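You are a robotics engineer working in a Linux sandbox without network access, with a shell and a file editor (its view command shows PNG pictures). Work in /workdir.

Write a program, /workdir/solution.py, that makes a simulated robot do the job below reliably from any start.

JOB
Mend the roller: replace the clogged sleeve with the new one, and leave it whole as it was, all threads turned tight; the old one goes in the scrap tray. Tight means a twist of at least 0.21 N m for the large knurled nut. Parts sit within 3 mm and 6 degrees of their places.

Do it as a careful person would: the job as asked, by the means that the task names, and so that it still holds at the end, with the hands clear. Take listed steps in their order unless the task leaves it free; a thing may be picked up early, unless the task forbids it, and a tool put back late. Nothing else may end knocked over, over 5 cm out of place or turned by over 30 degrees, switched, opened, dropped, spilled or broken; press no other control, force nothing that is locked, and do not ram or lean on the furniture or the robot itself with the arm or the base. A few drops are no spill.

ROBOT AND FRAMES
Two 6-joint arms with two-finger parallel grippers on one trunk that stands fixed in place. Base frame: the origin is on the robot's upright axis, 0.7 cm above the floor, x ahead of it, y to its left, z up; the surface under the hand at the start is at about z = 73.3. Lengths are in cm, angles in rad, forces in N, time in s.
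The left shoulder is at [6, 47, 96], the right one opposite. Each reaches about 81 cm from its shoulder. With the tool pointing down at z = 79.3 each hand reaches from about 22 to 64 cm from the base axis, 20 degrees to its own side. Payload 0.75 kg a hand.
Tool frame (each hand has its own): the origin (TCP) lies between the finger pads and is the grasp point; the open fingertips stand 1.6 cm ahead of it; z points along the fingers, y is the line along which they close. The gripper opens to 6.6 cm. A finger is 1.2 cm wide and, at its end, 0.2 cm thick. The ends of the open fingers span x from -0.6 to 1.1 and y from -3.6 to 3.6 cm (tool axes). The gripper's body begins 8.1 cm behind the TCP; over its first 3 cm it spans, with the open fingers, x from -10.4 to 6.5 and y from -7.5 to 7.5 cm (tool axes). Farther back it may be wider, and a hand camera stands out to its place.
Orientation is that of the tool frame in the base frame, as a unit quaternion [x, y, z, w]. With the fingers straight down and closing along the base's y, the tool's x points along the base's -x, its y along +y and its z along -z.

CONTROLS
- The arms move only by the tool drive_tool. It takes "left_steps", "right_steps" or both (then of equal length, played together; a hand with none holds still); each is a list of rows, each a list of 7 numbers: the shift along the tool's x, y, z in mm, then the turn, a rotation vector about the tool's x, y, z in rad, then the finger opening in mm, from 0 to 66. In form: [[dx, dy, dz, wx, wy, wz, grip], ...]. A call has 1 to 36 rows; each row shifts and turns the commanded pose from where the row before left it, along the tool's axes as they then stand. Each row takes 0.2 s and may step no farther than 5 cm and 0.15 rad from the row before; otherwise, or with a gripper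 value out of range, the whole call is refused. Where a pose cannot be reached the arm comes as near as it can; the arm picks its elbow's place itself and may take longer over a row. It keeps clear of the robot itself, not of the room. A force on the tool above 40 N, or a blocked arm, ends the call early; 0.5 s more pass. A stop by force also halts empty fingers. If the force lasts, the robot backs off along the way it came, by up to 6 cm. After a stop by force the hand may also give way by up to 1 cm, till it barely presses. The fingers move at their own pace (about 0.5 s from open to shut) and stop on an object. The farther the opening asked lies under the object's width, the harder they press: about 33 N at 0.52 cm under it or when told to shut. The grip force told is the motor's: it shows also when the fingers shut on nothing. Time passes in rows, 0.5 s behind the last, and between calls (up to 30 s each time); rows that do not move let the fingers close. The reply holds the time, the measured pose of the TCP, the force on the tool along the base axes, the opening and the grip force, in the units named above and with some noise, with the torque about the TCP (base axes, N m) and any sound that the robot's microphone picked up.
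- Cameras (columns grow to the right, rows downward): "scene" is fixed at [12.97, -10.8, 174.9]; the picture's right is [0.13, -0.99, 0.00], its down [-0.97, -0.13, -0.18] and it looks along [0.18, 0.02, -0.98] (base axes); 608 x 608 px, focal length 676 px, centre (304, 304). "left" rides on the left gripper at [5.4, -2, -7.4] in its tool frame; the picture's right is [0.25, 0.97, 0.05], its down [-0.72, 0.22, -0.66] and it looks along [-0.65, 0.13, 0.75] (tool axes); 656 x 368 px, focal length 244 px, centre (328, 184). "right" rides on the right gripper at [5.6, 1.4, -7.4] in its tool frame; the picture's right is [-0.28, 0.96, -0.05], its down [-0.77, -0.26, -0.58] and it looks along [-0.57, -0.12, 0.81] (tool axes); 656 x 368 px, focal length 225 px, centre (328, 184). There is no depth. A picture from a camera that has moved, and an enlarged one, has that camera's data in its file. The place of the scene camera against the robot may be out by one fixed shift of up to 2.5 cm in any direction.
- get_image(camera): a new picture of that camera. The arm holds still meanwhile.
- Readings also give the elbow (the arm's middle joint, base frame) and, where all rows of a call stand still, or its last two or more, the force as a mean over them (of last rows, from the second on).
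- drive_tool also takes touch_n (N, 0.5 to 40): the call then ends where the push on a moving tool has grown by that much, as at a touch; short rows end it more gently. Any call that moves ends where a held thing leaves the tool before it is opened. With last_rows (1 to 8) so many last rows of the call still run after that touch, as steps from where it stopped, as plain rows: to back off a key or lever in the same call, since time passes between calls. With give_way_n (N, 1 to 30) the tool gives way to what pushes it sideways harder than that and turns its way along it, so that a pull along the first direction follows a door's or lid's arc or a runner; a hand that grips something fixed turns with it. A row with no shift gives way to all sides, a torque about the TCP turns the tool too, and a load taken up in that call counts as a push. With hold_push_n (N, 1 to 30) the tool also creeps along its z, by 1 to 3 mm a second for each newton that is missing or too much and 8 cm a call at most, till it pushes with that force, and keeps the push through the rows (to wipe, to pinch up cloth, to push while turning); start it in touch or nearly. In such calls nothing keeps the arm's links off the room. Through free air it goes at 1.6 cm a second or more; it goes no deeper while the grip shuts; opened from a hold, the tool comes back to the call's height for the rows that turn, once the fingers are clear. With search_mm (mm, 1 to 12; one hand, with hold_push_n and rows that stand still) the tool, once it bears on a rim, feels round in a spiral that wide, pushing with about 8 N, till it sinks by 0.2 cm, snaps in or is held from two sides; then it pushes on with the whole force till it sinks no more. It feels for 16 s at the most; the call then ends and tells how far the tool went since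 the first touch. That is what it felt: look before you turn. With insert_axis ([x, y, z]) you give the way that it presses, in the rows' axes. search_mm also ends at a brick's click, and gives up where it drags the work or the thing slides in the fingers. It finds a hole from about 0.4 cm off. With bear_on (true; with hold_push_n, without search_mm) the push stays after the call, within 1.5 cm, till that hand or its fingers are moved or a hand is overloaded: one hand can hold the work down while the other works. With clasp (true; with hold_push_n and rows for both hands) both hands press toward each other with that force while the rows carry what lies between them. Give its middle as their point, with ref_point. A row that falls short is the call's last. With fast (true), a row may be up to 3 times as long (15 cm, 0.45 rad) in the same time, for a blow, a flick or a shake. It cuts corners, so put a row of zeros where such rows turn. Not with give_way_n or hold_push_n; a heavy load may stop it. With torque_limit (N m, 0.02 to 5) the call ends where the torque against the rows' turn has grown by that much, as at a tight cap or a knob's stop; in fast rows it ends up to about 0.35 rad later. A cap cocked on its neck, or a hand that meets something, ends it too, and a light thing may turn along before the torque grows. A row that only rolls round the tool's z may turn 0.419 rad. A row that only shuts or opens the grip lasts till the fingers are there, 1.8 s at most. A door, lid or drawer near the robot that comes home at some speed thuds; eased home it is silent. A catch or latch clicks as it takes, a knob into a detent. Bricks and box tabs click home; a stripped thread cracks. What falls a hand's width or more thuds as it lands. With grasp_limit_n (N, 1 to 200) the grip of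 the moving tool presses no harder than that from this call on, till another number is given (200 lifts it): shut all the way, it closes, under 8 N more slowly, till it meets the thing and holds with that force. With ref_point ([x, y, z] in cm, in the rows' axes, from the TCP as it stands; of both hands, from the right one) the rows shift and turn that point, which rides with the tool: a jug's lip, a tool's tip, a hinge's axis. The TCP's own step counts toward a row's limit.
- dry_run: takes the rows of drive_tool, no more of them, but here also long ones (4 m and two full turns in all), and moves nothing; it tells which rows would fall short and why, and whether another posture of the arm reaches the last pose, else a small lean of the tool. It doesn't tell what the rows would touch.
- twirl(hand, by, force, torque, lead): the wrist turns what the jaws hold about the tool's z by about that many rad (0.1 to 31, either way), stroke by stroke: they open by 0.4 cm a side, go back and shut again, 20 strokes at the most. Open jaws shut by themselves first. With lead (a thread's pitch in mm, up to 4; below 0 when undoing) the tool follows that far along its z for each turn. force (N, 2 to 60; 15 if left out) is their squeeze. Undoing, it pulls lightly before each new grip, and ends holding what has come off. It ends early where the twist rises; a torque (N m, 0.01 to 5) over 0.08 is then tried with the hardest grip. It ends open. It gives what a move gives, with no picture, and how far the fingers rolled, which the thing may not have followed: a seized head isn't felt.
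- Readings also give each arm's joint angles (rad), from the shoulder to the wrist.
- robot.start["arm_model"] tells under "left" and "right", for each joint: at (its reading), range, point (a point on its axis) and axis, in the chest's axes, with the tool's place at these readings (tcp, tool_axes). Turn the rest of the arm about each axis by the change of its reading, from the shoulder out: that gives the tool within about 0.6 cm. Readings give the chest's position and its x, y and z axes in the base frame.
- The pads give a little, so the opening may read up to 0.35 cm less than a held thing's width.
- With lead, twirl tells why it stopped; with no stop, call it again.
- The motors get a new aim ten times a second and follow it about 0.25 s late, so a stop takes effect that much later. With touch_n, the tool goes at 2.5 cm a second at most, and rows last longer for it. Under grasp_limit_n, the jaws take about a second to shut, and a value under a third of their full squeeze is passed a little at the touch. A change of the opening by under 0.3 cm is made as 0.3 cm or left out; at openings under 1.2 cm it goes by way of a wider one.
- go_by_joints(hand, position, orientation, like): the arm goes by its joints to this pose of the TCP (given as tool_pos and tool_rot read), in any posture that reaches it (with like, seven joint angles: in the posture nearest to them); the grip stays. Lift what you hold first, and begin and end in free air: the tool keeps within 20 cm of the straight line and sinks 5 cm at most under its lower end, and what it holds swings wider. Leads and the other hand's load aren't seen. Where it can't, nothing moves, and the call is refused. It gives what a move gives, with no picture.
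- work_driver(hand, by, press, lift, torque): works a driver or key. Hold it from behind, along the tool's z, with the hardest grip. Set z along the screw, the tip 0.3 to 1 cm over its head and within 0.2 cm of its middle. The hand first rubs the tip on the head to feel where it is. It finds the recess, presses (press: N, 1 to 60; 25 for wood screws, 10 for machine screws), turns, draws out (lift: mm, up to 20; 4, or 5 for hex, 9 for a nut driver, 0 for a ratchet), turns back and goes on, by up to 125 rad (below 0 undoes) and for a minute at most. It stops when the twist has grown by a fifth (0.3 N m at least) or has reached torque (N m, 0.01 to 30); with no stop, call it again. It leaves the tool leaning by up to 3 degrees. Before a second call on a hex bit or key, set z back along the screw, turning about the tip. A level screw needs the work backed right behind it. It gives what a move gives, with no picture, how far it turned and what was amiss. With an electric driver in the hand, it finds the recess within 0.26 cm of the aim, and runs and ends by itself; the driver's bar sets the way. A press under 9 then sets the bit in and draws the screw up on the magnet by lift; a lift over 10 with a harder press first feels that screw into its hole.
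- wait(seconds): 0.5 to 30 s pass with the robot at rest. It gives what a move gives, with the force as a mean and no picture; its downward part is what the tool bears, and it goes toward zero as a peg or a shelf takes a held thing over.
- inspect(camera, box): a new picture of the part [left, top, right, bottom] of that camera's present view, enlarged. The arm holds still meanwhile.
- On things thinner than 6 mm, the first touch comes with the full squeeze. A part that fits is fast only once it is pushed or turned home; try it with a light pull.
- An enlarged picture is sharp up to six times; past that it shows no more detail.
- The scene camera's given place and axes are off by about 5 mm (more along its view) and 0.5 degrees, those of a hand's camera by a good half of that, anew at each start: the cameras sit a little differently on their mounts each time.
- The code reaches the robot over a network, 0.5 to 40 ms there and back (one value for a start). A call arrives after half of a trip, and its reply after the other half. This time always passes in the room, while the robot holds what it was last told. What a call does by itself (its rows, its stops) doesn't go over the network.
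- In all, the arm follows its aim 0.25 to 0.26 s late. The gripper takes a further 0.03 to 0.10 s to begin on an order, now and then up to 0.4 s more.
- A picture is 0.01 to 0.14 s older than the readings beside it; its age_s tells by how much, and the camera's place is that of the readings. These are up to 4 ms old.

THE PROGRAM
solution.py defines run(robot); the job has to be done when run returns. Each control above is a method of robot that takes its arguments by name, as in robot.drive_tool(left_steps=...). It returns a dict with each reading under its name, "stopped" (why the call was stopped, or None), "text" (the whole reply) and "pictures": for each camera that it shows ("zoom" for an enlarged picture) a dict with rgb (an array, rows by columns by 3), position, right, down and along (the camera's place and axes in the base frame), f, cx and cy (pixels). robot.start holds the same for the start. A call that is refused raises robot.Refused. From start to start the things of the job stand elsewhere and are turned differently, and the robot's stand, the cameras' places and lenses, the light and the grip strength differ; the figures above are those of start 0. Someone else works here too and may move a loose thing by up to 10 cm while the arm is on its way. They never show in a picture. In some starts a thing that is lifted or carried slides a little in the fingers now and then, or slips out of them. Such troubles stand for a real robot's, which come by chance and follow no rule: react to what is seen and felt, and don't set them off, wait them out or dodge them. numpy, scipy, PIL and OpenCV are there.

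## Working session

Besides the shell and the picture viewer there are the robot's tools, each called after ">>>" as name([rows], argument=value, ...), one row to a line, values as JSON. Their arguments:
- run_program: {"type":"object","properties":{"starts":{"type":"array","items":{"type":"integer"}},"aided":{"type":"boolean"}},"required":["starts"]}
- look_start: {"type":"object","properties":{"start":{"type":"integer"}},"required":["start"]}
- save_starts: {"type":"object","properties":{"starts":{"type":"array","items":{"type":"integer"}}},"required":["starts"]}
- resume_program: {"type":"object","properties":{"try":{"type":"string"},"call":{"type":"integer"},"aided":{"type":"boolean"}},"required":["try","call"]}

Start 0 reads:
t: 0.0
left_tool_pos: [27.21, 10.1, 105.36]
left_tool_rot: [0.002, 1.0, 0.01, -0.005]
left_wrist_force: [-0.5, 0.0, -0.5]
left_torque: [-0.01, 0.04, -0.05]
left_gripper_width: 6.59
left_finger_force: 0.0
left_joint angles: [1.049, 0.246, 0.0, 1.269, 0.0, 1.651, 1.045]
left_elbow: [12.51, 35.61, 123.61]
right_tool_pos: [35.4, -22.18, 105.41]
right_tool_rot: [-0.001, 1.0, -0.007, -0.008]
right_wrist_force: [0.1, 0.0, 0.0]
right_torque: [0.03, -0.01, 0.01]
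right_gripper_width: 6.59
right_finger_force: 0.1
right_joint angles: [0.702, 0.099, 0.0, 1.466, 0.0, 1.597, 0.698]
right_elbow: [12.81, -41.28, 125.3]
chest position: [-0.01, -0.02, 96.0]
chest axes: [[1.0, 0.0, 0.0], [0.0, 1.0, 0.0], [0.0, 0.0, 1.0]]
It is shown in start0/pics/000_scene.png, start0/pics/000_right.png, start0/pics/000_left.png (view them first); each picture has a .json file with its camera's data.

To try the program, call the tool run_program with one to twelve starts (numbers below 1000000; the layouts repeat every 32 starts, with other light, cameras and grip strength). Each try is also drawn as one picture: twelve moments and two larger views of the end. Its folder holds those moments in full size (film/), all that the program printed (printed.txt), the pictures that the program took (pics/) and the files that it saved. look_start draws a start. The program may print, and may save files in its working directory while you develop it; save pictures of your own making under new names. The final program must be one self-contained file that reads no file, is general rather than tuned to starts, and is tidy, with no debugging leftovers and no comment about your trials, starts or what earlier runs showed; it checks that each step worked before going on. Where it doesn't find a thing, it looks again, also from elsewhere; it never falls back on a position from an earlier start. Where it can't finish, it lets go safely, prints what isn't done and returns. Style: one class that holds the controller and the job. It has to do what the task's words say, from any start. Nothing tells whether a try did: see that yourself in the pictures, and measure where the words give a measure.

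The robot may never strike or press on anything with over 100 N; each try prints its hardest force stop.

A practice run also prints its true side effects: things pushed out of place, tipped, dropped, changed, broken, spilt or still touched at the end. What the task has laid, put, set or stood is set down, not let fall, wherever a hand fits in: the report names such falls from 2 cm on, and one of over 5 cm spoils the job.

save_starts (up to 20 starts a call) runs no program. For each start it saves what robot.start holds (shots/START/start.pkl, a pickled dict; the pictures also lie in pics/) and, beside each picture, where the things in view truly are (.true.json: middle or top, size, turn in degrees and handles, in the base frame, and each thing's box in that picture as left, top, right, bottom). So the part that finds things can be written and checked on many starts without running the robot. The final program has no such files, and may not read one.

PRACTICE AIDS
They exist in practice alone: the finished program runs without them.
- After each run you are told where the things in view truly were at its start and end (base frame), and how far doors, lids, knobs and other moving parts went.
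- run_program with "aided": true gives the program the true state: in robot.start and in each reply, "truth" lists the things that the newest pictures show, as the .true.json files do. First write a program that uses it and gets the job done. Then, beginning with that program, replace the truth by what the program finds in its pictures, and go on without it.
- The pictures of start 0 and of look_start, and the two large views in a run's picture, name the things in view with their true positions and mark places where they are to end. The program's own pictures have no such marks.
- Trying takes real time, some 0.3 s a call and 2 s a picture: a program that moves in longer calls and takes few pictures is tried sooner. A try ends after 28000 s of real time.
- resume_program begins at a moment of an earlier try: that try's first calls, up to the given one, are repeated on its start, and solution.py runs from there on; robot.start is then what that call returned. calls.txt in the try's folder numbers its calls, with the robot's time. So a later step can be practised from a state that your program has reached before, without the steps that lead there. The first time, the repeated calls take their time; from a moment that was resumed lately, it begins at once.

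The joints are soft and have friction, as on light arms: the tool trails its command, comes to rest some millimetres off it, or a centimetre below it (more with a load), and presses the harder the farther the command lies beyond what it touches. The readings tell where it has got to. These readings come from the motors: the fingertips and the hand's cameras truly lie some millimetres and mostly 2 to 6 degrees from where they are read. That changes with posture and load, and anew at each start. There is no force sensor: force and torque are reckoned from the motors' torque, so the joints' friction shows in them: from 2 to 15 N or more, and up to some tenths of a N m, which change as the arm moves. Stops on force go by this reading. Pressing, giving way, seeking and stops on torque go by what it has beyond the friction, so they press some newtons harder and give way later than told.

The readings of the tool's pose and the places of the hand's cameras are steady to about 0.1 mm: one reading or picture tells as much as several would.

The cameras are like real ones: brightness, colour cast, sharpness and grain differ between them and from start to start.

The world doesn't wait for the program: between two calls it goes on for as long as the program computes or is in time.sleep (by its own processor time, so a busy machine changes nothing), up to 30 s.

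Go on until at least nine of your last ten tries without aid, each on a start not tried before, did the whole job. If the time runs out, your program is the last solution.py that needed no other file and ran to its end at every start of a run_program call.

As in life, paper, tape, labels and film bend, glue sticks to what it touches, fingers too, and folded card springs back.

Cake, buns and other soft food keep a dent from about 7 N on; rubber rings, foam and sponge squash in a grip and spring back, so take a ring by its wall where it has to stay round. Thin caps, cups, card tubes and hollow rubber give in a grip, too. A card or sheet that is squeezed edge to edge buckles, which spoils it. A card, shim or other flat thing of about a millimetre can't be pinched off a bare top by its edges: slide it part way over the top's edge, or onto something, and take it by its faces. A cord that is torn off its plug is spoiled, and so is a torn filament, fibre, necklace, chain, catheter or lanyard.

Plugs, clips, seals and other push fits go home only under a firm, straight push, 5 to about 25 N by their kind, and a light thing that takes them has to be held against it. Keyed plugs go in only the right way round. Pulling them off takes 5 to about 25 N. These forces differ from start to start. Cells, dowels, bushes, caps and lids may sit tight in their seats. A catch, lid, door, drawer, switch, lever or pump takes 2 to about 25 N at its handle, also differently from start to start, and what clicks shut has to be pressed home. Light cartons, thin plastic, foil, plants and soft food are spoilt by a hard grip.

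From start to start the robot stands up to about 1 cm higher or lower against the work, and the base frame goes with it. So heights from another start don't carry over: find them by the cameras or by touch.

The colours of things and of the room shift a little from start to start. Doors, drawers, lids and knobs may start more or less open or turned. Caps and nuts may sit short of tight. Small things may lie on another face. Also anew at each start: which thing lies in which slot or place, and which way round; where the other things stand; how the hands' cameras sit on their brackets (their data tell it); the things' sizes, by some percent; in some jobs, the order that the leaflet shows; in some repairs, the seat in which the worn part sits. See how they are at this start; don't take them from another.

```bash
cd /workdir; ls -laR . | head -50; cat start0/pics/*.json; nproc; python3 -V
```

```text
.:
total 16
drwxr-xr-x  4 agent agent 4096 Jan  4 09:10 .
drwxr-xr-x 22 root  root  4096 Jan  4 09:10 ..
drwxr-xr-x  2 agent agent 4096 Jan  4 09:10 pics
drwxr-xr-x  3 agent agent 4096 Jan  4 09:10 start0

./pics:
total 8
drwxr-xr-x 2 agent agent 4096 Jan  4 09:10 .
drwxr-xr-x 4 agent agent 4096 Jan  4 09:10 ..

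./start0:
total 12
drwxr-xr-x 3 agent agent 4096 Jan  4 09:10 .
drwxr-xr-x 4 agent agent 4096 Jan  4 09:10 ..
drwxr-xr-x 2 agent agent 4096 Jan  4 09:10 pics

./start0/pics:
total 1120
drwxr-xr-x 2 agent agent   4096 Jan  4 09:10 .
drwxr-xr-x 3 agent agent   4096 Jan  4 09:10 ..
-rw-r--r-- 1 agent agent    196 Jan  1  1970 000_left.json
-rw-r--r-- 1 agent agent 303517 Jan  1  1970 000_left.png
-rw-r--r-- 1 agent agent    198 Jan  1  1970 000_right.json
-rw-r--r-- 1 agent agent 378141 Jan  1  1970 000_right.png
-rw-r--r-- 1 agent agent    192 Jan  1  1970 000_scene.json
-rw-r--r-- 1 agent agent 434959 Jan  1  1970 000_scene.png
{"position": [21.74, 7.98, 112.88], "right": [-0.2457, 0.9689, -0.0297], "down": [0.7276, 0.2045, 0.6549], "along": [0.6405, 0.1394, -0.7551], "f": 243.9, "cx": 328.0, "cy": 184.0, "age_s": 0.124}{"position": [29.81, -20.68, 112.99], "right": [0.2805, 0.9591, 0.0372], "down": [0.7803, -0.2504, 0.5731], "along": [0.5589, -0.1318, -0.8187], "f": 225.3, "cx": 328.0, "cy": 184.0, "age_s": 0.128}{"position": [12.97, -10.8, 174.9], "right": [0.1329, -0.9911, 0.0], "down": [-0.975, -0.1307, -0.18], "along": [0.1784, 0.0239, -0.9837], "f": 676.1, "cx": 304.0, "cy": 304.0, "age_s": 0.127}2
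Python 3.13.15
```

View /workdir/start0/pics/000_scene.png

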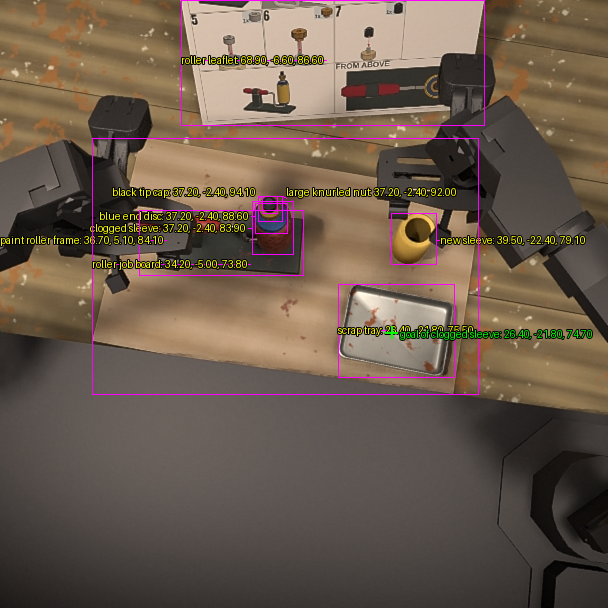

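View /workdir/start0/pics/000_right.png

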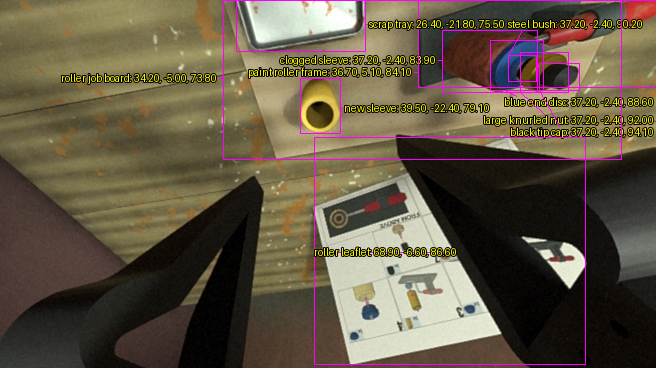

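View /workdir/start0/pics/000_left.png

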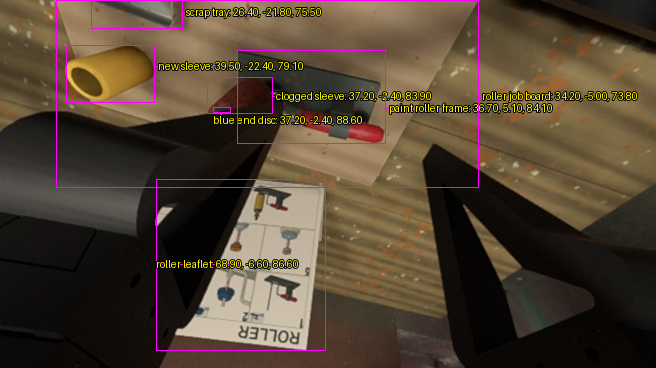

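>>> save_starts(starts=[0,1,2,3,4,5,6,7,8,9,10,11,12,13,14,15])

```text
shots/0: start.pkl, pics/000_scene.true.json, pics/000_right.true.json, pics/000_left.true.json
shots/1: start.pkl, pics/000_scene.true.json, pics/000_right.true.json, pics/000_left.true.json
shots/2: start.pkl, pics/000_scene.true.json, pics/000_right.true.json, pics/000_left.true.json
shots/3: start.pkl, pics/000_scene.true.json, pics/000_right.true.json, pics/000_left.true.json
shots/4: start.pkl, pics/000_scene.true.json, pics/000_right.true.json, pics/000_left.true.json
shots/5: start.pkl, pics/000_scene.true.json, pics/000_right.true.json, pics/000_left.true.json
shots/6: start.pkl, pics/000_scene.true.json, pics/000_right.true.json, pics/000_left.true.json
shots/7: start.pkl, pics/000_scene.true.json, pics/000_right.true.json, pics/000_left.true.json
shots/8: start.pkl, pics/000_scene.true.json, pics/000_right.true.json, pics/000_left.true.json
shots/9: start.pkl, pics/000_scene.true.json, pics/000_right.true.json, pics/000_left.true.json
shots/10: start.pkl, pics/000_scene.true.json, pics/000_right.true.json, pics/000_left.true.json
shots/11: start.pkl, pics/000_scene.true.json, pics/000_right.true.json, pics/000_left.true.json
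shots/12: start.pkl, pics/000_scene.true.json, pics/000_right.true.json, pics/000_left.true.json
shots/13: start.pkl, pics/000_scene.true.json, pics/000_right.true.json, pics/000_left.true.json
shots/14: start.pkl, pics/000_scene.true.json, pics/000_right.true.json, pics/000_left.true.json
shots/15: start.pkl, pics/000_scene.true.json, pics/000_right.true.json, pics/000_left.true.json
```

>>> look_start(start=1)

```text
t: 0.0
left_tool_pos: [31.77, 15.57, 106.2]
left_tool_rot: [0.001, 1.0, 0.009, -0.007]
left_wrist_force: [0.6, 0.1, 0.0]
left_torque: [0.0, 0.03, -0.03]
left_gripper_width: 6.61
left_finger_force: 0.1
left_joint angles: [0.883, 0.178, 0.0, 1.337, 0.0, 1.649, 0.881]
left_elbow: [13.1, 38.4, 124.5]
right_tool_pos: [27.91, -7.13, 106.12]
right_tool_rot: [-0.003, 1.0, -0.01, -0.005]
right_wrist_force: [1.0, 1.9, 0.7]
right_torque: [0.02, 0.02, 0.01]
right_gripper_width: 6.61
right_finger_force: 0.0
right_joint angles: [1.068, 0.363, 0.0, 1.068, 0.0, 1.731, 1.063]
right_elbow: [13.81, -32.8, 121.89]
chest position: [-0.0, 0.01, 96.0]
chest axes: [[1.0, 0.0003, 0.0], [-0.0003, 1.0, 0.0], [0.0, 0.0, 1.0]]
pictures: runs/002_start1/pics/000_scene.png, runs/002_start1/pics/000_right.png, runs/002_start1/pics/000_left.png
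```

```bash
cd /workdir; cat shots/0/pics/000_scene.true.json; echo; cat shots/0/pics/000_right.true.json; echo; python3 -c "
import pickle
d=pickle.load(open('shots/0/start.pkl','rb'))
for k,v in d.items():
    if k!='pictures': print(k,v)
print({k:{a:(b if a!='rgb' else b.shape) for a,b in v.items()} for k,v in d['pictures'].items()})
"
```

```text
{"time_s": 0.0, "things": [{"name": "new sleeve", "centre": [39.5, -22.4, 79.1], "size": [5.2, 5.2, 9.7], "yaw": -85.0, "tilt": 0, "foot_top_z": [74.2, 83.9], "box": [391, 213, 436, 264]}, {"name": "blue end disc", "centre": [37.2, -2.4, 88.6], "size": [4.2, 4.2, 2.1], "yaw": -86.0, "tilt": 180, "foot_top_z": [87.5, 89.7], "box": [255, 203, 287, 233]}, {"name": "steel bush", "centre": [37.2, -2.4, 90.2], "size": [2.1, 2.1, 1.2], "yaw": -86.0, "tilt": 0, "foot_top_z": [89.7, 90.8]}, {"name": "large knurled nut", "centre": [37.2, -2.4, 92.0], "size": [2.9, 2.9, 1.9], "yaw": 149.0, "tilt": 0, "foot_top_z": [91.1, 93.0], "box": [258, 196, 282, 221]}, {"name": "black tip cap", "centre": [37.2, -2.4, 94.1], "size": [1.7, 1.7, 1.8], "yaw": -86.0, "tilt": 0, "foot_top_z": [93.2, 95.0], "box": [262, 196, 277, 213]}, {"name": "clogged sleeve", "centre": [37.2, -2.4, 83.9], "size": [5.2, 5.2, 9.7], "yaw": -86.0, "tilt": 0, "foot_top_z": [79.0, 88.7], "box": [252, 201, 293, 254]}, {"name": "scrap", "top": [26.4, -21.8, 74.7], "size": [14.9, 10.6], "yaw": 86.0}, {"name": "paint roller frame", "centre": [36.7, 5.1, 84.1], "size": [22.7, 8.7, 19.8], "yaw": -86.0, "tilt": 0, "foot_top_z": [74.2, 94.0], "box": [139, 210, 303, 275]}, {"name": "scrap tray", "centre": [26.4, -21.8, 75.5], "size": [15.6, 11.2, 2.6], "yaw": 86.0, "tilt": 0, "foot_top_z": [74.2, 76.8], "box": [338, 284, 454, 377]}, {"name": "roller job board", "centre": [34.2, -5.0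, 73.8], "size": [54.4, 33.1, 0.9], "yaw": -93.0, "tilt": 0, "foot_top_z": [73.3, 74.2], "box": [92, 138, 478, 394]}, {"name": "roller leaflet", "centre": [68.9, -6.6, 86.6], "size": [42.0, 19.3, 26.5], "yaw": -79.0, "tilt": 0, "foot_top_z": [73.3, 99.9], "box": [181, 0, 484, 125]}]}
{"time_s": 0.0, "things": [{"name": "new sleeve", "centre": [39.5, -22.4, 79.1], "size": [5.2, 5.2, 9.7], "yaw": -85.0, "tilt": 0, "foot_top_z": [74.2, 83.9], "box": [300, 78, 340, 133]}, {"name": "blue end disc", "centre": [37.2, -2.4, 88.6], "size": [4.2, 4.2, 2.1], "yaw": -86.0, "tilt": 180, "foot_top_z": [87.5, 89.7], "box": [490, 40, 543, 90]}, {"name": "steel bush", "centre": [37.2, -2.4, 90.2], "size": [2.1, 2.1, 1.2], "yaw": -86.0, "tilt": 0, "foot_top_z": [89.7, 90.8], "box": [508, 55, 536, 81]}, {"name": "large knurled nut", "centre": [37.2, -2.4, 92.0], "size": [2.9, 2.9, 1.9], "yaw": 149.0, "tilt": 0, "foot_top_z": [91.1, 93.0], "box": [520, 52, 568, 92]}, {"name": "black tip cap", "centre": [37.2, -2.4, 94.1], "size": [1.7, 1.7, 1.8], "yaw": -86.0, "tilt": 0, "foot_top_z": [93.2, 95.0], "box": [539, 63, 579, 90]}, {"name": "clogged sleeve", "centre": [37.2, -2.4, 83.9], "size": [5.2, 5.2, 9.7], "yaw": -86.0, "tilt": 0, "foot_top_z": [79.0, 88.7], "box": [442, 30, 537, 92]}, {"name": "scrap", "top": [26.4, -21.8, 74.7], "size": [14.9, 10.6], "yaw": 86.0}, {"name": "paint roller frame", "centre": [36.7, 5.1, 84.1], "size": [22.7, 8.7, 19.8], "yaw": -86.0, "tilt": 0, "foot_top_z": [74.2, 94.0], "box": [418, 0, 656, 87]}, {"name": "scrap tray", "centre": [26.4, -21.8, 75.5], "size": [15.6, 11.2, 2.6], "yaw": 86.0, "tilt": 0, "foot_top_z": [74.2, 76.8], "box": [236, 0, 365, 51]}, {"name": "roller job board", "centre": [34.2, -5.0, 73.8], "size": [54.4, 33.1, 0.9], "yaw": -93.0, "tilt":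 0, "foot_top_z": [73.3, 74.2], "box": [223, 0, 621, 159]}, {"name": "roller leaflet", "centre": [68.9, -6.6, 86.6], "size": [42.0, 19.3, 26.5], "yaw": -79.0, "tilt": 0, "foot_top_z": [73.3, 99.9], "box": [314, 137, 585, 364]}]}
stopped None
text t: 0.0
left_tool_pos: [27.21, 10.1, 105.36]
left_tool_rot: [0.002, 1.0, 0.01, -0.005]
left_wrist_force: [-0.5, 0.0, -0.5]
left_torque: [-0.01, 0.04, -0.05]
left_gripper_width: 6.59
left_finger_force: 0.0
left_joint angles: [1.049, 0.246, 0.0, 1.269, 0.0, 1.651, 1.045]
left_elbow: [12.51, 35.61, 123.61]
right_tool_pos: [35.4, -22.18, 105.41]
right_tool_rot: [-0.001, 1.0, -0.007, -0.008]
right_wrist_force: [0.1, 0.0, 0.0]
right_torque: [0.03, -0.01, 0.01]
right_gripper_width: 6.59
right_finger_force: 0.1
right_joint angles: [0.702, 0.099, 0.0, 1.466, 0.0, 1.597, 0.698]
right_elbow: [12.81, -41.28, 125.3]
chest position: [-0.01, -0.02, 96.0]
chest axes: [[1.0, 0.0, 0.0], [0.0, 1.0, 0.0], [0.0, 0.0, 1.0]]
t 0.0
left_tool_pos [27.21, 10.1, 105.36]
left_tool_rot [0.002, 1.0, 0.01, -0.005]
left_wrist_force [-0.5, 0.0, -0.5]
left_torque [-0.01, 0.04, -0.05]
left_gripper_width 6.59
left_finger_force 0.0
left_joint angles [1.049, 0.246, 0.0, 1.269, 0.0, 1.651, 1.045]
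left_elbow [12.51, 35.61, 123.61]
right_tool_pos [35.4, -22.18, 105.41]
right_tool_rot [-0.001, 1.0, -0.007, -0.008]
right_wrist_force [0.1, 0.0, 0.0]
right_torque [0.03, -0.01, 0.01]
right_gripper_width 6.59
right_finger_force 0.1
right_joint angles [0.702, 0.099, 0.0, 1.466, 0.0, 1.597, 0.698]
right_elbow [12.81, -41.28, 125.3]
chest position [-0.01, -0.02, 96.0]
chest axes [[1.0, 0.0, 0.0], [0.0, 1.0, 0.0], [0.0, 0.0, 1.0]]
arm_model {'left': {'at': [1.04947, 0.24662, 0.0, 1.26798, -0.00035, 1.65108, 1.0451], 'range': [[-3.05433, 3.05433], [-1.81514, 1.22173], [0.0, 0.0], [0.03491, 3.10669], [-3.05433, 3.05433], [-1.8326, 2.19911], [-3.05433, 3.05433]], 'point': [[6.0, 47.0, -4.8], [6.0, 47.0, 0.0], [6.0, 47.0, 0.0], [12.52, 35.64, 27.64], [22.47, 18.33, 28.76], [27.44, 9.67, 29.33], [27.32, 9.89, 18.85]], 'axis': [[0.0, 0.0, -1.0], [0.8671, 0.4981, 0.0], [0.0, 0.0, 0.0], [0.8671, 0.4981, 0.0], [-0.4973, 0.8658, -0.0562], [0.8671, 0.4981, 0.0003], [0.0117, -0.021, 0.9997]], 'slides': [False, False, False, False, False, False, False], 'tcp': [27.22, 10.09, 9.36], 'tool_axes': [[-0.9999, 0.0034, 0.0109], [0.0036, 0.9998, 0.021], [-0.0109, 0.021, -0.9997]]}, 'right': {'at': [0.7011, 0.09983, 0.0, 1.46677, 0.00017, 1.59698, 0.69761], 'range': [[-3.05433, 3.05433], [-1.81514, 1.22173], [0.0, 0.0], [0.03491, 3.10669], [-3.05433, 3.05433], [-1.8326, 2.19911], [-3.05433, 3.05433]], 'point': [[6.0, -47.0, -4.81], [6.0, -47.0, 0.0], [6.0, -47.0, 0.0], [12.81, -41.25, 29.26], [28.09, -28.35, 29.34], [35.73, -21.9, 29.39], [35.56, -22.04, 18.92]], 'axis': [[0.0, 0.0, 1.0], [-0.6451, 0.7641, 0.0], [0.0, 0.0, 0.0], [-0.6451, 0.7641, 0.0], [0.7641, 0.6451, 0.0043], [-0.6451, 0.7641, 0.0001], [-0.0169, -0.014, -0.9998]], 'slides': [False, False, False, False, False, False, False], 'tcp':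 [35.4, -22.18, 9.42], 'tool_axes': [[-0.9999, -0.0026, 0.0161], [-0.0028, 0.9999, -0.014], [-0.0161, -0.014, -0.9998]]}}
{'scene': {'position': array([ 12.97, -10.8 , 174.9 ]), 'right': array([ 0.1329, -0.9911,  0.    ]), 'down': array([-0.975 , -0.1307, -0.18  ]), 'along': array([ 0.1784,  0.0239, -0.9837]), 'f': 676.1, 'cx': 304.0, 'cy': 304.0, 'age_s': 0.127, 'rgb': (608, 608, 3)}, 'right': {'position': array([ 29.81, -20.68, 112.99]), 'right': array([0.2805, 0.9591, 0.0372]), 'down': array([ 0.7803, -0.2504,  0.5731]), 'along': array([ 0.5589, -0.1318, -0.8187]), 'f': 225.3, 'cx': 328.0, 'cy': 184.0, 'age_s': 0.128, 'rgb': (368, 656, 3)}, 'left': {'position': array([ 21.74,   7.98, 112.88]), 'right': array([-0.2457,  0.9689, -0.0297]), 'down': array([0.7276, 0.2045, 0.6549]), 'along': array([ 0.6405,  0.1394, -0.7551]), 'f': 243.9, 'cx': 328.0, 'cy': 184.0, 'age_s': 0.124, 'rgb': (368, 656, 3)}}
```

View /workdir/runs/002_start1/pics/000_scene.png

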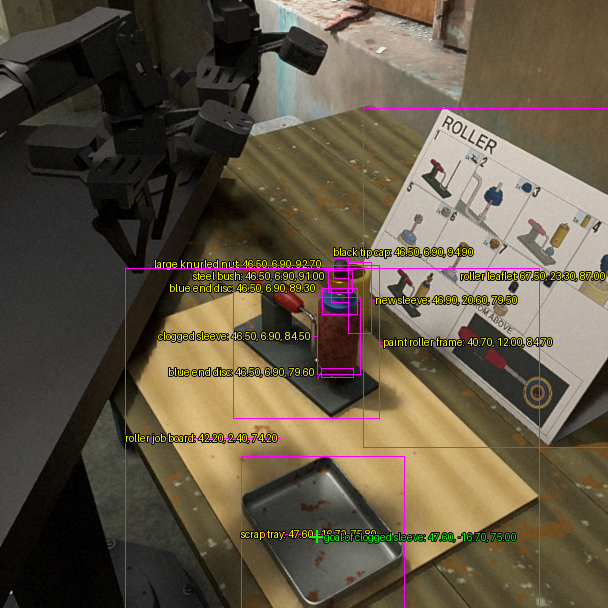

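>>> save_starts(starts=[16,17,18,19])

```text
shots/16: start.pkl, pics/000_scene.true.json, pics/000_right.true.json, pics/000_left.true.json
shots/17: start.pkl, pics/000_scene.true.json, pics/000_right.true.json, pics/000_left.true.json
shots/18: start.pkl, pics/000_scene.true.json, pics/000_right.true.json, pics/000_left.true.json
shots/19: start.pkl, pics/000_scene.true.json, pics/000_right.true.json, pics/000_left.true.json
```

```bash
cd /workdir; mkdir -p dev; cat > dev/summ.py <<'E'
import json,pickle,numpy as np,glob,sys
from PIL import Image
N=20
for s in range(N):
    d=pickle.load(open(f'shots/{s}/start.pkl','rb'))
    T={}
    for c in ['scene','left','right']:
        for t in json.load(open(f'shots/{s}/pics/000_{c}.true.json'))['things']:
            T[(t['name'],tuple(t.get('centre',t.get('top'))))]=t
    p=d['pictures']['scene']
    print('=== ',s,'cam',p['position'],p['along'],p['f'],p['rgb'].shape,'L',d['left_tool_pos'],'R',d['right_tool_pos'])
    for k in sorted(T):
        t=T[k]
        if t['name']=='scrap': continue
        print('   ',t['name'],t.get('centre'),t['size'],t['yaw'],t.get('tilt'),t.get('foot_top_z'))
for g in range(0,N,6):
    W=Image.new('RGB',(608*3,608*2))
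    for i,s in enumerate(range(g,min(N,g+6))):
        d=pickle.load(open(f'shots/{s}/start.pkl','rb'))
        W.paste(Image.fromarray(d['pictures']['scene']['rgb']),(608*(i%3),608*(i//3)))
    W.save(f'dev/scenes{g}.png')
E
python3 dev/summ.py > dev/summ.txt; head -90 dev/summ.txt; grep === dev/summ.txt | tail -13
```

```text
===  0 cam [ 12.97 -10.8  174.9 ] [ 0.1784  0.0239 -0.9837] 676.1 (608, 608, 3) L [27.21, 10.1, 105.36] R [35.4, -22.18, 105.41]
    black tip cap [37.2, -2.4, 94.1] [1.7, 1.7, 1.8] -86.0 0 [93.2, 95.0]
    blue end disc [37.2, -2.4, 88.6] [4.2, 4.2, 2.1] -86.0 180 [87.5, 89.7]
    clogged sleeve [37.2, -2.4, 83.9] [5.2, 5.2, 9.7] -86.0 0 [79.0, 88.7]
    large knurled nut [37.2, -2.4, 92.0] [2.9, 2.9, 1.9] 149.0 0 [91.1, 93.0]
    new sleeve [39.5, -22.4, 79.1] [5.2, 5.2, 9.7] -85.0 0 [74.2, 83.9]
    paint roller frame [36.7, 5.1, 84.1] [22.7, 8.7, 19.8] -86.0 0 [74.2, 94.0]
    roller job board [34.2, -5.0, 73.8] [54.4, 33.1, 0.9] -93.0 0 [73.3, 74.2]
    roller leaflet [68.9, -6.6, 86.6] [42.0, 19.3, 26.5] -79.0 0 [73.3, 99.9]
    scrap tray [26.4, -21.8, 75.5] [15.6, 11.2, 2.6] 86.0 0 [74.2, 76.8]
    steel bush [37.2, -2.4, 90.2] [2.1, 2.1, 1.2] -86.0 0 [89.7, 90.8]
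===  1 cam [ 53.17 -66.95 147.88] [-0.1215  0.7718 -0.6242] 748.9 (608, 608, 3) L [31.77, 15.57, 106.2] R [27.91, -7.13, 106.12]
    black tip cap [46.5, 6.9, 94.9] [1.8, 1.8, 1.9] -41.0 0 [94.0, 95.8]
    blue end disc [46.5, 6.9, 79.6] [4.3, 4.3, 2.2] -41.0 0 [78.5, 80.7]
    blue end disc [46.5, 6.9, 89.3] [4.3, 4.3, 2.2] -41.0 180 [88.2, 90.4]
    clogged sleeve [46.5, 6.9, 84.5] [5.3, 5.3, 9.9] -41.0 0 [79.5, 89.4]
    large knurled nut [46.5, 6.9, 92.7] [3.0, 3.0, 2.0] -1.0 0 [91.7, 93.7]
    new sleeve [46.9, 20.6, 79.5] [5.3, 5.3, 9.9] 96.0 0 [74.6, 84.5]
    paint roller frame [40.7, 12.0, 84.7] [23.2, 8.9, 20.2] -41.0 0 [74.6, 94.8]
    roller job board [42.2, 2.4, 74.2] [53.8, 33.8, 0.9] -50.0 0 [73.7, 74.6]
    roller leaflet [67.5, 23.3, 87.0] [42.0, 19.3, 26.5] -48.0 0 [73.7, 100.3]
    scrap tray [47.6, -16.7, 75.8] [15.9, 12.4, 2.4] 130.0 0 [74.6, 77.0]
    steel bush [46.5, 6.9, 91.0] [2.2, 2.2, 1.2] -41.0 0 [90.4, 91.6]
===  2 cam [-12.29  33.7  160.54] [ 0.5003 -0.5001 -0.7068] 646.8 (608, 608, 3) L [31.74, 15.62, 106.34] R [26.41, -11.71, 106.35]
    black tip cap [39.7, 1.8, 95.1] [1.8, 1.8, 1.9] -79.0 0 [94.1, 96.0]
    blue end disc [39.7, 1.8, 79.9] [4.3, 4.3, 2.2] -79.0 0 [78.8, 81.0]
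    blue end disc [39.7, 1.8, 89.5] [4.3, 4.3, 2.2] -79.0 180 [88.4, 90.6]
    clogged sleeve [39.7, 1.8, 84.7] [5.3, 5.3, 9.8] -79.0 0 [79.8, 89.6]
    large knurled nut [39.7, 1.8, 92.8] [2.9, 2.9, 2.0] -79.0 0 [91.8, 93.7]
    new sleeve [45.0, -8.1, 79.8] [5.3, 5.3, 9.8] 89.0 0 [74.9, 84.7]
    paint roller frame [38.2, 9.2, 85.0] [23.1, 8.8, 20.1] -79.0 0 [74.9, 95.0]
    roller job board [32.9, -1.6, 74.4] [58.5, 33.8, 0.9] -90.0 0 [74.0, 74.9]
    roller leaflet [64.0, 7.0, 87.3] [42.0, 19.3, 26.5] -88.0 0 [74.0, 100.5]
    scrap tray [26.4, -20.7, 76.1] [14.8, 12.2, 2.3] 87.0 0 [74.9, 77.2]
    steel bush [39.7, 1.8, 91.2] [2.2, 2.2, 1.2] -79.0 0 [90.6, 91.8]
===  3 cam [ 26.78  65.48 159.35] [ 0.1663 -0.6951 -0.6994] 680.7 (608, 608, 3) L [30.65, 17.96, 112.25] R [26.33, -12.11, 112.23]
    black tip cap [40.6, 3.8, 96.4] [1.9, 1.9, 2.0] -85.0 0 [95.4, 97.4]
    blue end disc [40.6, 3.8, 80.5] [4.5, 4.5, 2.3] -85.0 0 [79.4, 81.6]
    blue end disc [40.6, 3.8, 90.6] [4.5, 4.5, 2.3] -85.0 180 [89.5, 91.7]
    clogged sleeve [40.6, 3.8, 85.6] [5.6, 5.6, 10.3] -85.0 0 [80.4, 90.7]
    large knurled nut [40.6, 3.8, 94.0] [3.1, 3.1, 2.1] -85.0 0 [93.0, 95.0]
    new sleeve [49.3, -3.4, 80.4] [5.6, 5.6, 10.3] 74.0 0 [75.2, 85.6]
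    paint roller frame [39.9, 11.8, 85.8] [24.2, 9.3, 21.1] -85.0 0 [75.2, 96.4]
    roller job board [35.6, 1.8, 74.8] [54.4, 34.0, 0.9] -92.0 0 [74.3, 75.2]
    scrap tray [36.3, -14.7, 76.4] [14.8, 12.4, 2.4] -93.0 0 [75.2, 77.6]
    steel bush [40.6, 3.8, 92.4] [2.3, 2.3, 1.2] -85.0 0 [91.7, 93.0]
===  4 cam [-27.64 -45.65 194.34] [ 0.4921  0.3061 -0.8149] 835.2 (608, 608, 3) L [28.83, 2.22, 106.45] R [32.77, -25.89, 106.76]
    black tip cap [40.5, -9.8, 95.3] [1.7, 1.7, 1.8] -88.0 0 [94.4, 96.2]
    blue end disc [40.5, -9.8, 89.8] [4.3, 4.3, 2.1] -88.0 180 [88.7, 90.9]
    clogged sleeve [40.5, -9.8, 85.1] [5.2, 5.2, 9.7] -88.0 0 [80.2, 89.9]
    large knurled nut [40.5, -9.8, 93.0] [2.9, 2.9, 1.9] -88.0 0 [92.1, 94.0]
    new sleeve [48.0, -21.4, 80.2] [5.2, 5.2, 9.7] -70.0 0 [75.4, 85.1]
    paint roller frame [40.2, -2.3, 85.3] [22.8, 8.7, 19.9] -88.0 0 [75.4, 95.2]
    roller job board [35.6, -9.1, 75.0] [57.3, 34.3, 0.9] -93.0 0 [74.5, 75.4]
    scrap tray [28.2, -28.0, 76.7] [13.9, 12.3, 2.5] 176.0 0 [75.4, 77.9]
    steel bush [40.5, -9.8, 91.5] [2.1, 2.1, 1.2] -88.0 0 [90.9, 92.0]
===  5 cam [  9.65 -37.73 184.84] [ 0.2506  0.4384 -0.8631] 835.2 (608, 608, 3) L [28.32, 21.39, 111.53] R [30.01, -46.94, 115.54]
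    black tip cap [40.5, 12.9, 95.6] [1.8, 1.8, 1.9] -93.0 0 [94.6, 96.6]
    blue end disc [40.5, 12.9, 79.8] [4.5, 4.5, 2.2] -93.0 0 [78.7, 80.9]
    blue end disc [40.5, 12.9, 89.8] [4.5, 4.5, 2.2] -93.0 180 [88.7, 91.0]
    clogged sleeve [40.5, 12.9, 84.8] [5.5, 5.5, 10.2] -93.0 0 [79.7, 89.9]
    large knurled nut [40.5, 12.9, 93.2] [3.1, 3.1, 2.0] -93.0 0 [92.2, 94.2]
    new sleeve [46.5, -5.1, 79.7] [5.5, 5.5, 10.2] 143.0 0 [74.6, 84.8]
    paint roller frame [40.9, 20.8, 85.1] [24.0, 9.2, 21.0] -93.0 0 [74.6, 95.6]
    roller job board [36.5, 10.8, 74.1] [54.1, 30.8, 0.9] -87.0 0 [73.7, 74.6]
    steel bush [40.5, 12.9, 91.6] [2.2, 2.2, 1.2] -93.0 0 [91.0, 92.2]
===  6 cam [ 15.21  65.01 152.87] [ 0.2102 -0.7481 -0.6294] 651.3 (608, 608, 3) L [26.4, 11.99, 111.5] R [26.93, -10.56, 111.49]
    black tip cap [36.4, 3.9, 95.7] [1.8, 1.8, 1.9] -93.0 0 [94.8, 96.7]
    blue end disc [36.4, 3.9, 80.0] [4.5, 4.5, 2.2] -93.0 0 [78.9, 81.1]
    blue end disc [36.4, 3.9, 90.0] [4.5, 4.5, 2.2] -93.0 180 [88.8, 91.1]
    clogged sleeve [36.4, 3.9, 85.0] [5.5, 5.5, 10.2] -93.0 0 [79.9, 90.1]
    large knurled nut [36.4, 3.9, 93.3] [3.1, 3.1, 2.0] -93.0 0 [92.3, 94.4]
    new sleeve [41.8, -12.4, 79.9] [5.5, 5.5, 10.2] 100.0 0 [74.8, 85.0]
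    paint roller frame [36.8, 11.8, 85.2] [23.9, 9.2, 20.9] -93.0 0 [74.8, 95.7]
    roller job board [33.8, 1.5, 74.3] [58.2, 31.2, 0.9] -93.0 0 [73.9, 74.8]
    scrap tray [27.2, -16.8, 76.0] [14.2, 11.1, 2.5] 78.0 0 [74.8, 77.3]
    steel bush [36.4, 3.9, 91.7] [2.2, 2.2, 1.2] -93.0 0 [91.1, 92.3]
===  7 cam [  8.77  68.43 177.73] [ 0.2002 -0.6787 -0.7066] 835.2 (608, 608, 3) L [28.27, 5.83, 105.96] R [30.02, -18.66, 109.14]
    black tip cap [41.8, -2.3, 94.8] [1.8, 1.8, 1.9] -95.0 0 [93.8, 95.7]
    blue end disc [41.8, -2.3, 79.3] [4.4, 4.4, 2.2] -95.0 0 [78.2, 80.4]
    blue end disc [41.8, -2.3, 89.1] [4.4, 4.4, 2.2] -95.0 180 [88.0, 90.2]
    clogged sleeve [41.8, -2.3, 84.2] [5.4, 5.4, 10.0] -95.0 0 [79.2, 89.2]
    large knurled nut [41.8, -2.3, 92.4] [3.0, 3.0, 2.0] -95.0 0 [91.4, 93.4]
    new sleeve [49.9, -32.0, 79.2] [5.4, 5.4, 10.0] 159.0 0 [74.2, 84.2]
    paint roller frame [42.5, 5.4, 84.5] [23.5, 9.0, 20.5] -95.0 0 [74.2, 94.7]
    roller job board [37.7, -7.1, 73.8] [59.4, 33.8, 0.8] -89.0 0 [73.4, 74.2]
    scrap tray [28.0, -28.6, 75.4] [14.8, 11.6, 2.4] -80.0 0 [74.2, 76.7]
    steel bush [41.8, -2.3, 90.8] [2.2, 2.2, 1.2] -95.0 0 [90.2, 91.4]
===  8 cam [ 10.61  -9.36 172.97] [ 0.2209  0.0383 -0.9745] 753.6 (608, 608, 3) L [26.09, 12.76, 107.66] R [26.67, -11.28, 107.55]
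    black tip cap [37.2, 1.3, 96.3] [1.8, 1.8, 1.9] -88.0 0 [95.4, 97.3]
===  7 cam [  8.77  68.43 177.73] [ 0.2002 -0.6787 -0.7066] 835.2 (608, 608, 3) L [28.27, 5.83, 105.96] R [30.02, -18.66, 109.14]
===  8 cam [ 10.61  -9.36 172.97] [ 0.2209  0.0383 -0.9745] 753.6 (608, 608, 3) L [26.09, 12.76, 107.66] R [26.67, -11.28, 107.55]
===  9 cam [ 28.48 -66.02 160.  ] [ 0.1422  0.5923 -0.7931] 750.9 (608, 608, 3) L [28.21, 6.19, 106.07] R [29.26, -19.99, 111.97]
===  10 cam [ 13.52 -53.11 161.53] [ 0.2871  0.6483 -0.7052] 703.6 (608, 608, 3) L [28.44, 21.3, 113.17] R [27.58, -8.45, 113.0]
===  11 cam [  9.85 -65.63 149.6 ] [ 0.2543  0.7616 -0.5961] 740.3 (608, 608, 3) L [26.5, 11.79, 111.99] R [27.43, -8.92, 111.92]
===  12 cam [  9.98   2.78 210.59] [ 0.2503 -0.1356 -0.9586] 835.2 (608, 608, 3) L [28.28, 6.3, 105.27] R [33.36, -25.21, 105.43]
===  13 cam [  3.94  65.43 196.8 ] [ 0.2527 -0.5494 -0.7964] 835.2 (608, 608, 3) L [26.25, 12.42, 112.33] R [27.73, -8.12, 112.3]
===  14 cam [ -6.47  84.28 177.24] [ 0.3401 -0.7001 -0.6279] 835.2 (608, 608, 3) L [31.24, 16.74, 112.24] R [28.27, -5.83, 112.1]
===  15 cam [ 14.91  46.75 168.18] [ 0.2118 -0.5668 -0.7962] 680.0 (608, 608, 3) L [26.15, 12.49, 112.9] R [30.59, -17.75, 112.86]
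===  16 cam [ 10.04  63.43 162.23] [ 0.3892 -0.6223 -0.6792] 616.3 (608, 608, 3) L [27.49, 22.36, 116.75] R [29.99, -46.93, 115.51]
===  17 cam [ 12.17  72.8  143.42] [ 0.3769 -0.7841 -0.4931] 652.0 (608, 608, 3) L [31.17, 16.99, 112.3] R [27.92, -7.32, 112.22]
===  18 cam [ 27.82  52.96 162.69] [ 0.2015 -0.5665 -0.799 ] 712.4 (608, 608, 3) L [26.54, 11.64, 111.81] R [26.96, -10.5, 106.02]
===  19 cam [ 14.71  67.58 147.72] [ 0.3022 -0.7933 -0.5285] 630.9 (608, 608, 3) L [31.16, 16.92, 113.33] R [28.09, -6.7, 113.33]
```

>>> save_starts(starts=[20,21,22,23,24,25,26,27,28,29,30,31])

```text
shots/20: start.pkl, pics/000_scene.true.json, pics/000_right.true.json, pics/000_left.true.json
shots/21: start.pkl, pics/000_scene.true.json, pics/000_right.true.json, pics/000_left.true.json
shots/22: start.pkl, pics/000_scene.true.json, pics/000_right.true.json, pics/000_left.true.json
shots/23: start.pkl, pics/000_scene.true.json, pics/000_right.true.json, pics/000_left.true.json
shots/24: start.pkl, pics/000_scene.true.json, pics/000_right.true.json, pics/000_left.true.json
shots/25: start.pkl, pics/000_scene.true.json, pics/000_right.true.json, pics/000_left.true.json
shots/26: start.pkl, pics/000_scene.true.json, pics/000_right.true.json, pics/000_left.true.json
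shots/27: start.pkl, pics/000_scene.true.json, pics/000_right.true.json, pics/000_left.true.json
shots/28: start.pkl, pics/000_scene.true.json, pics/000_right.true.json, pics/000_left.true.json
shots/29: start.pkl, pics/000_scene.true.json, pics/000_right.true.json, pics/000_left.true.json
shots/30: start.pkl, pics/000_scene.true.json, pics/000_right.true.json, pics/000_left.true.json
shots/31: start.pkl, pics/000_scene.true.json, pics/000_right.true.json, pics/000_left.true.json
```

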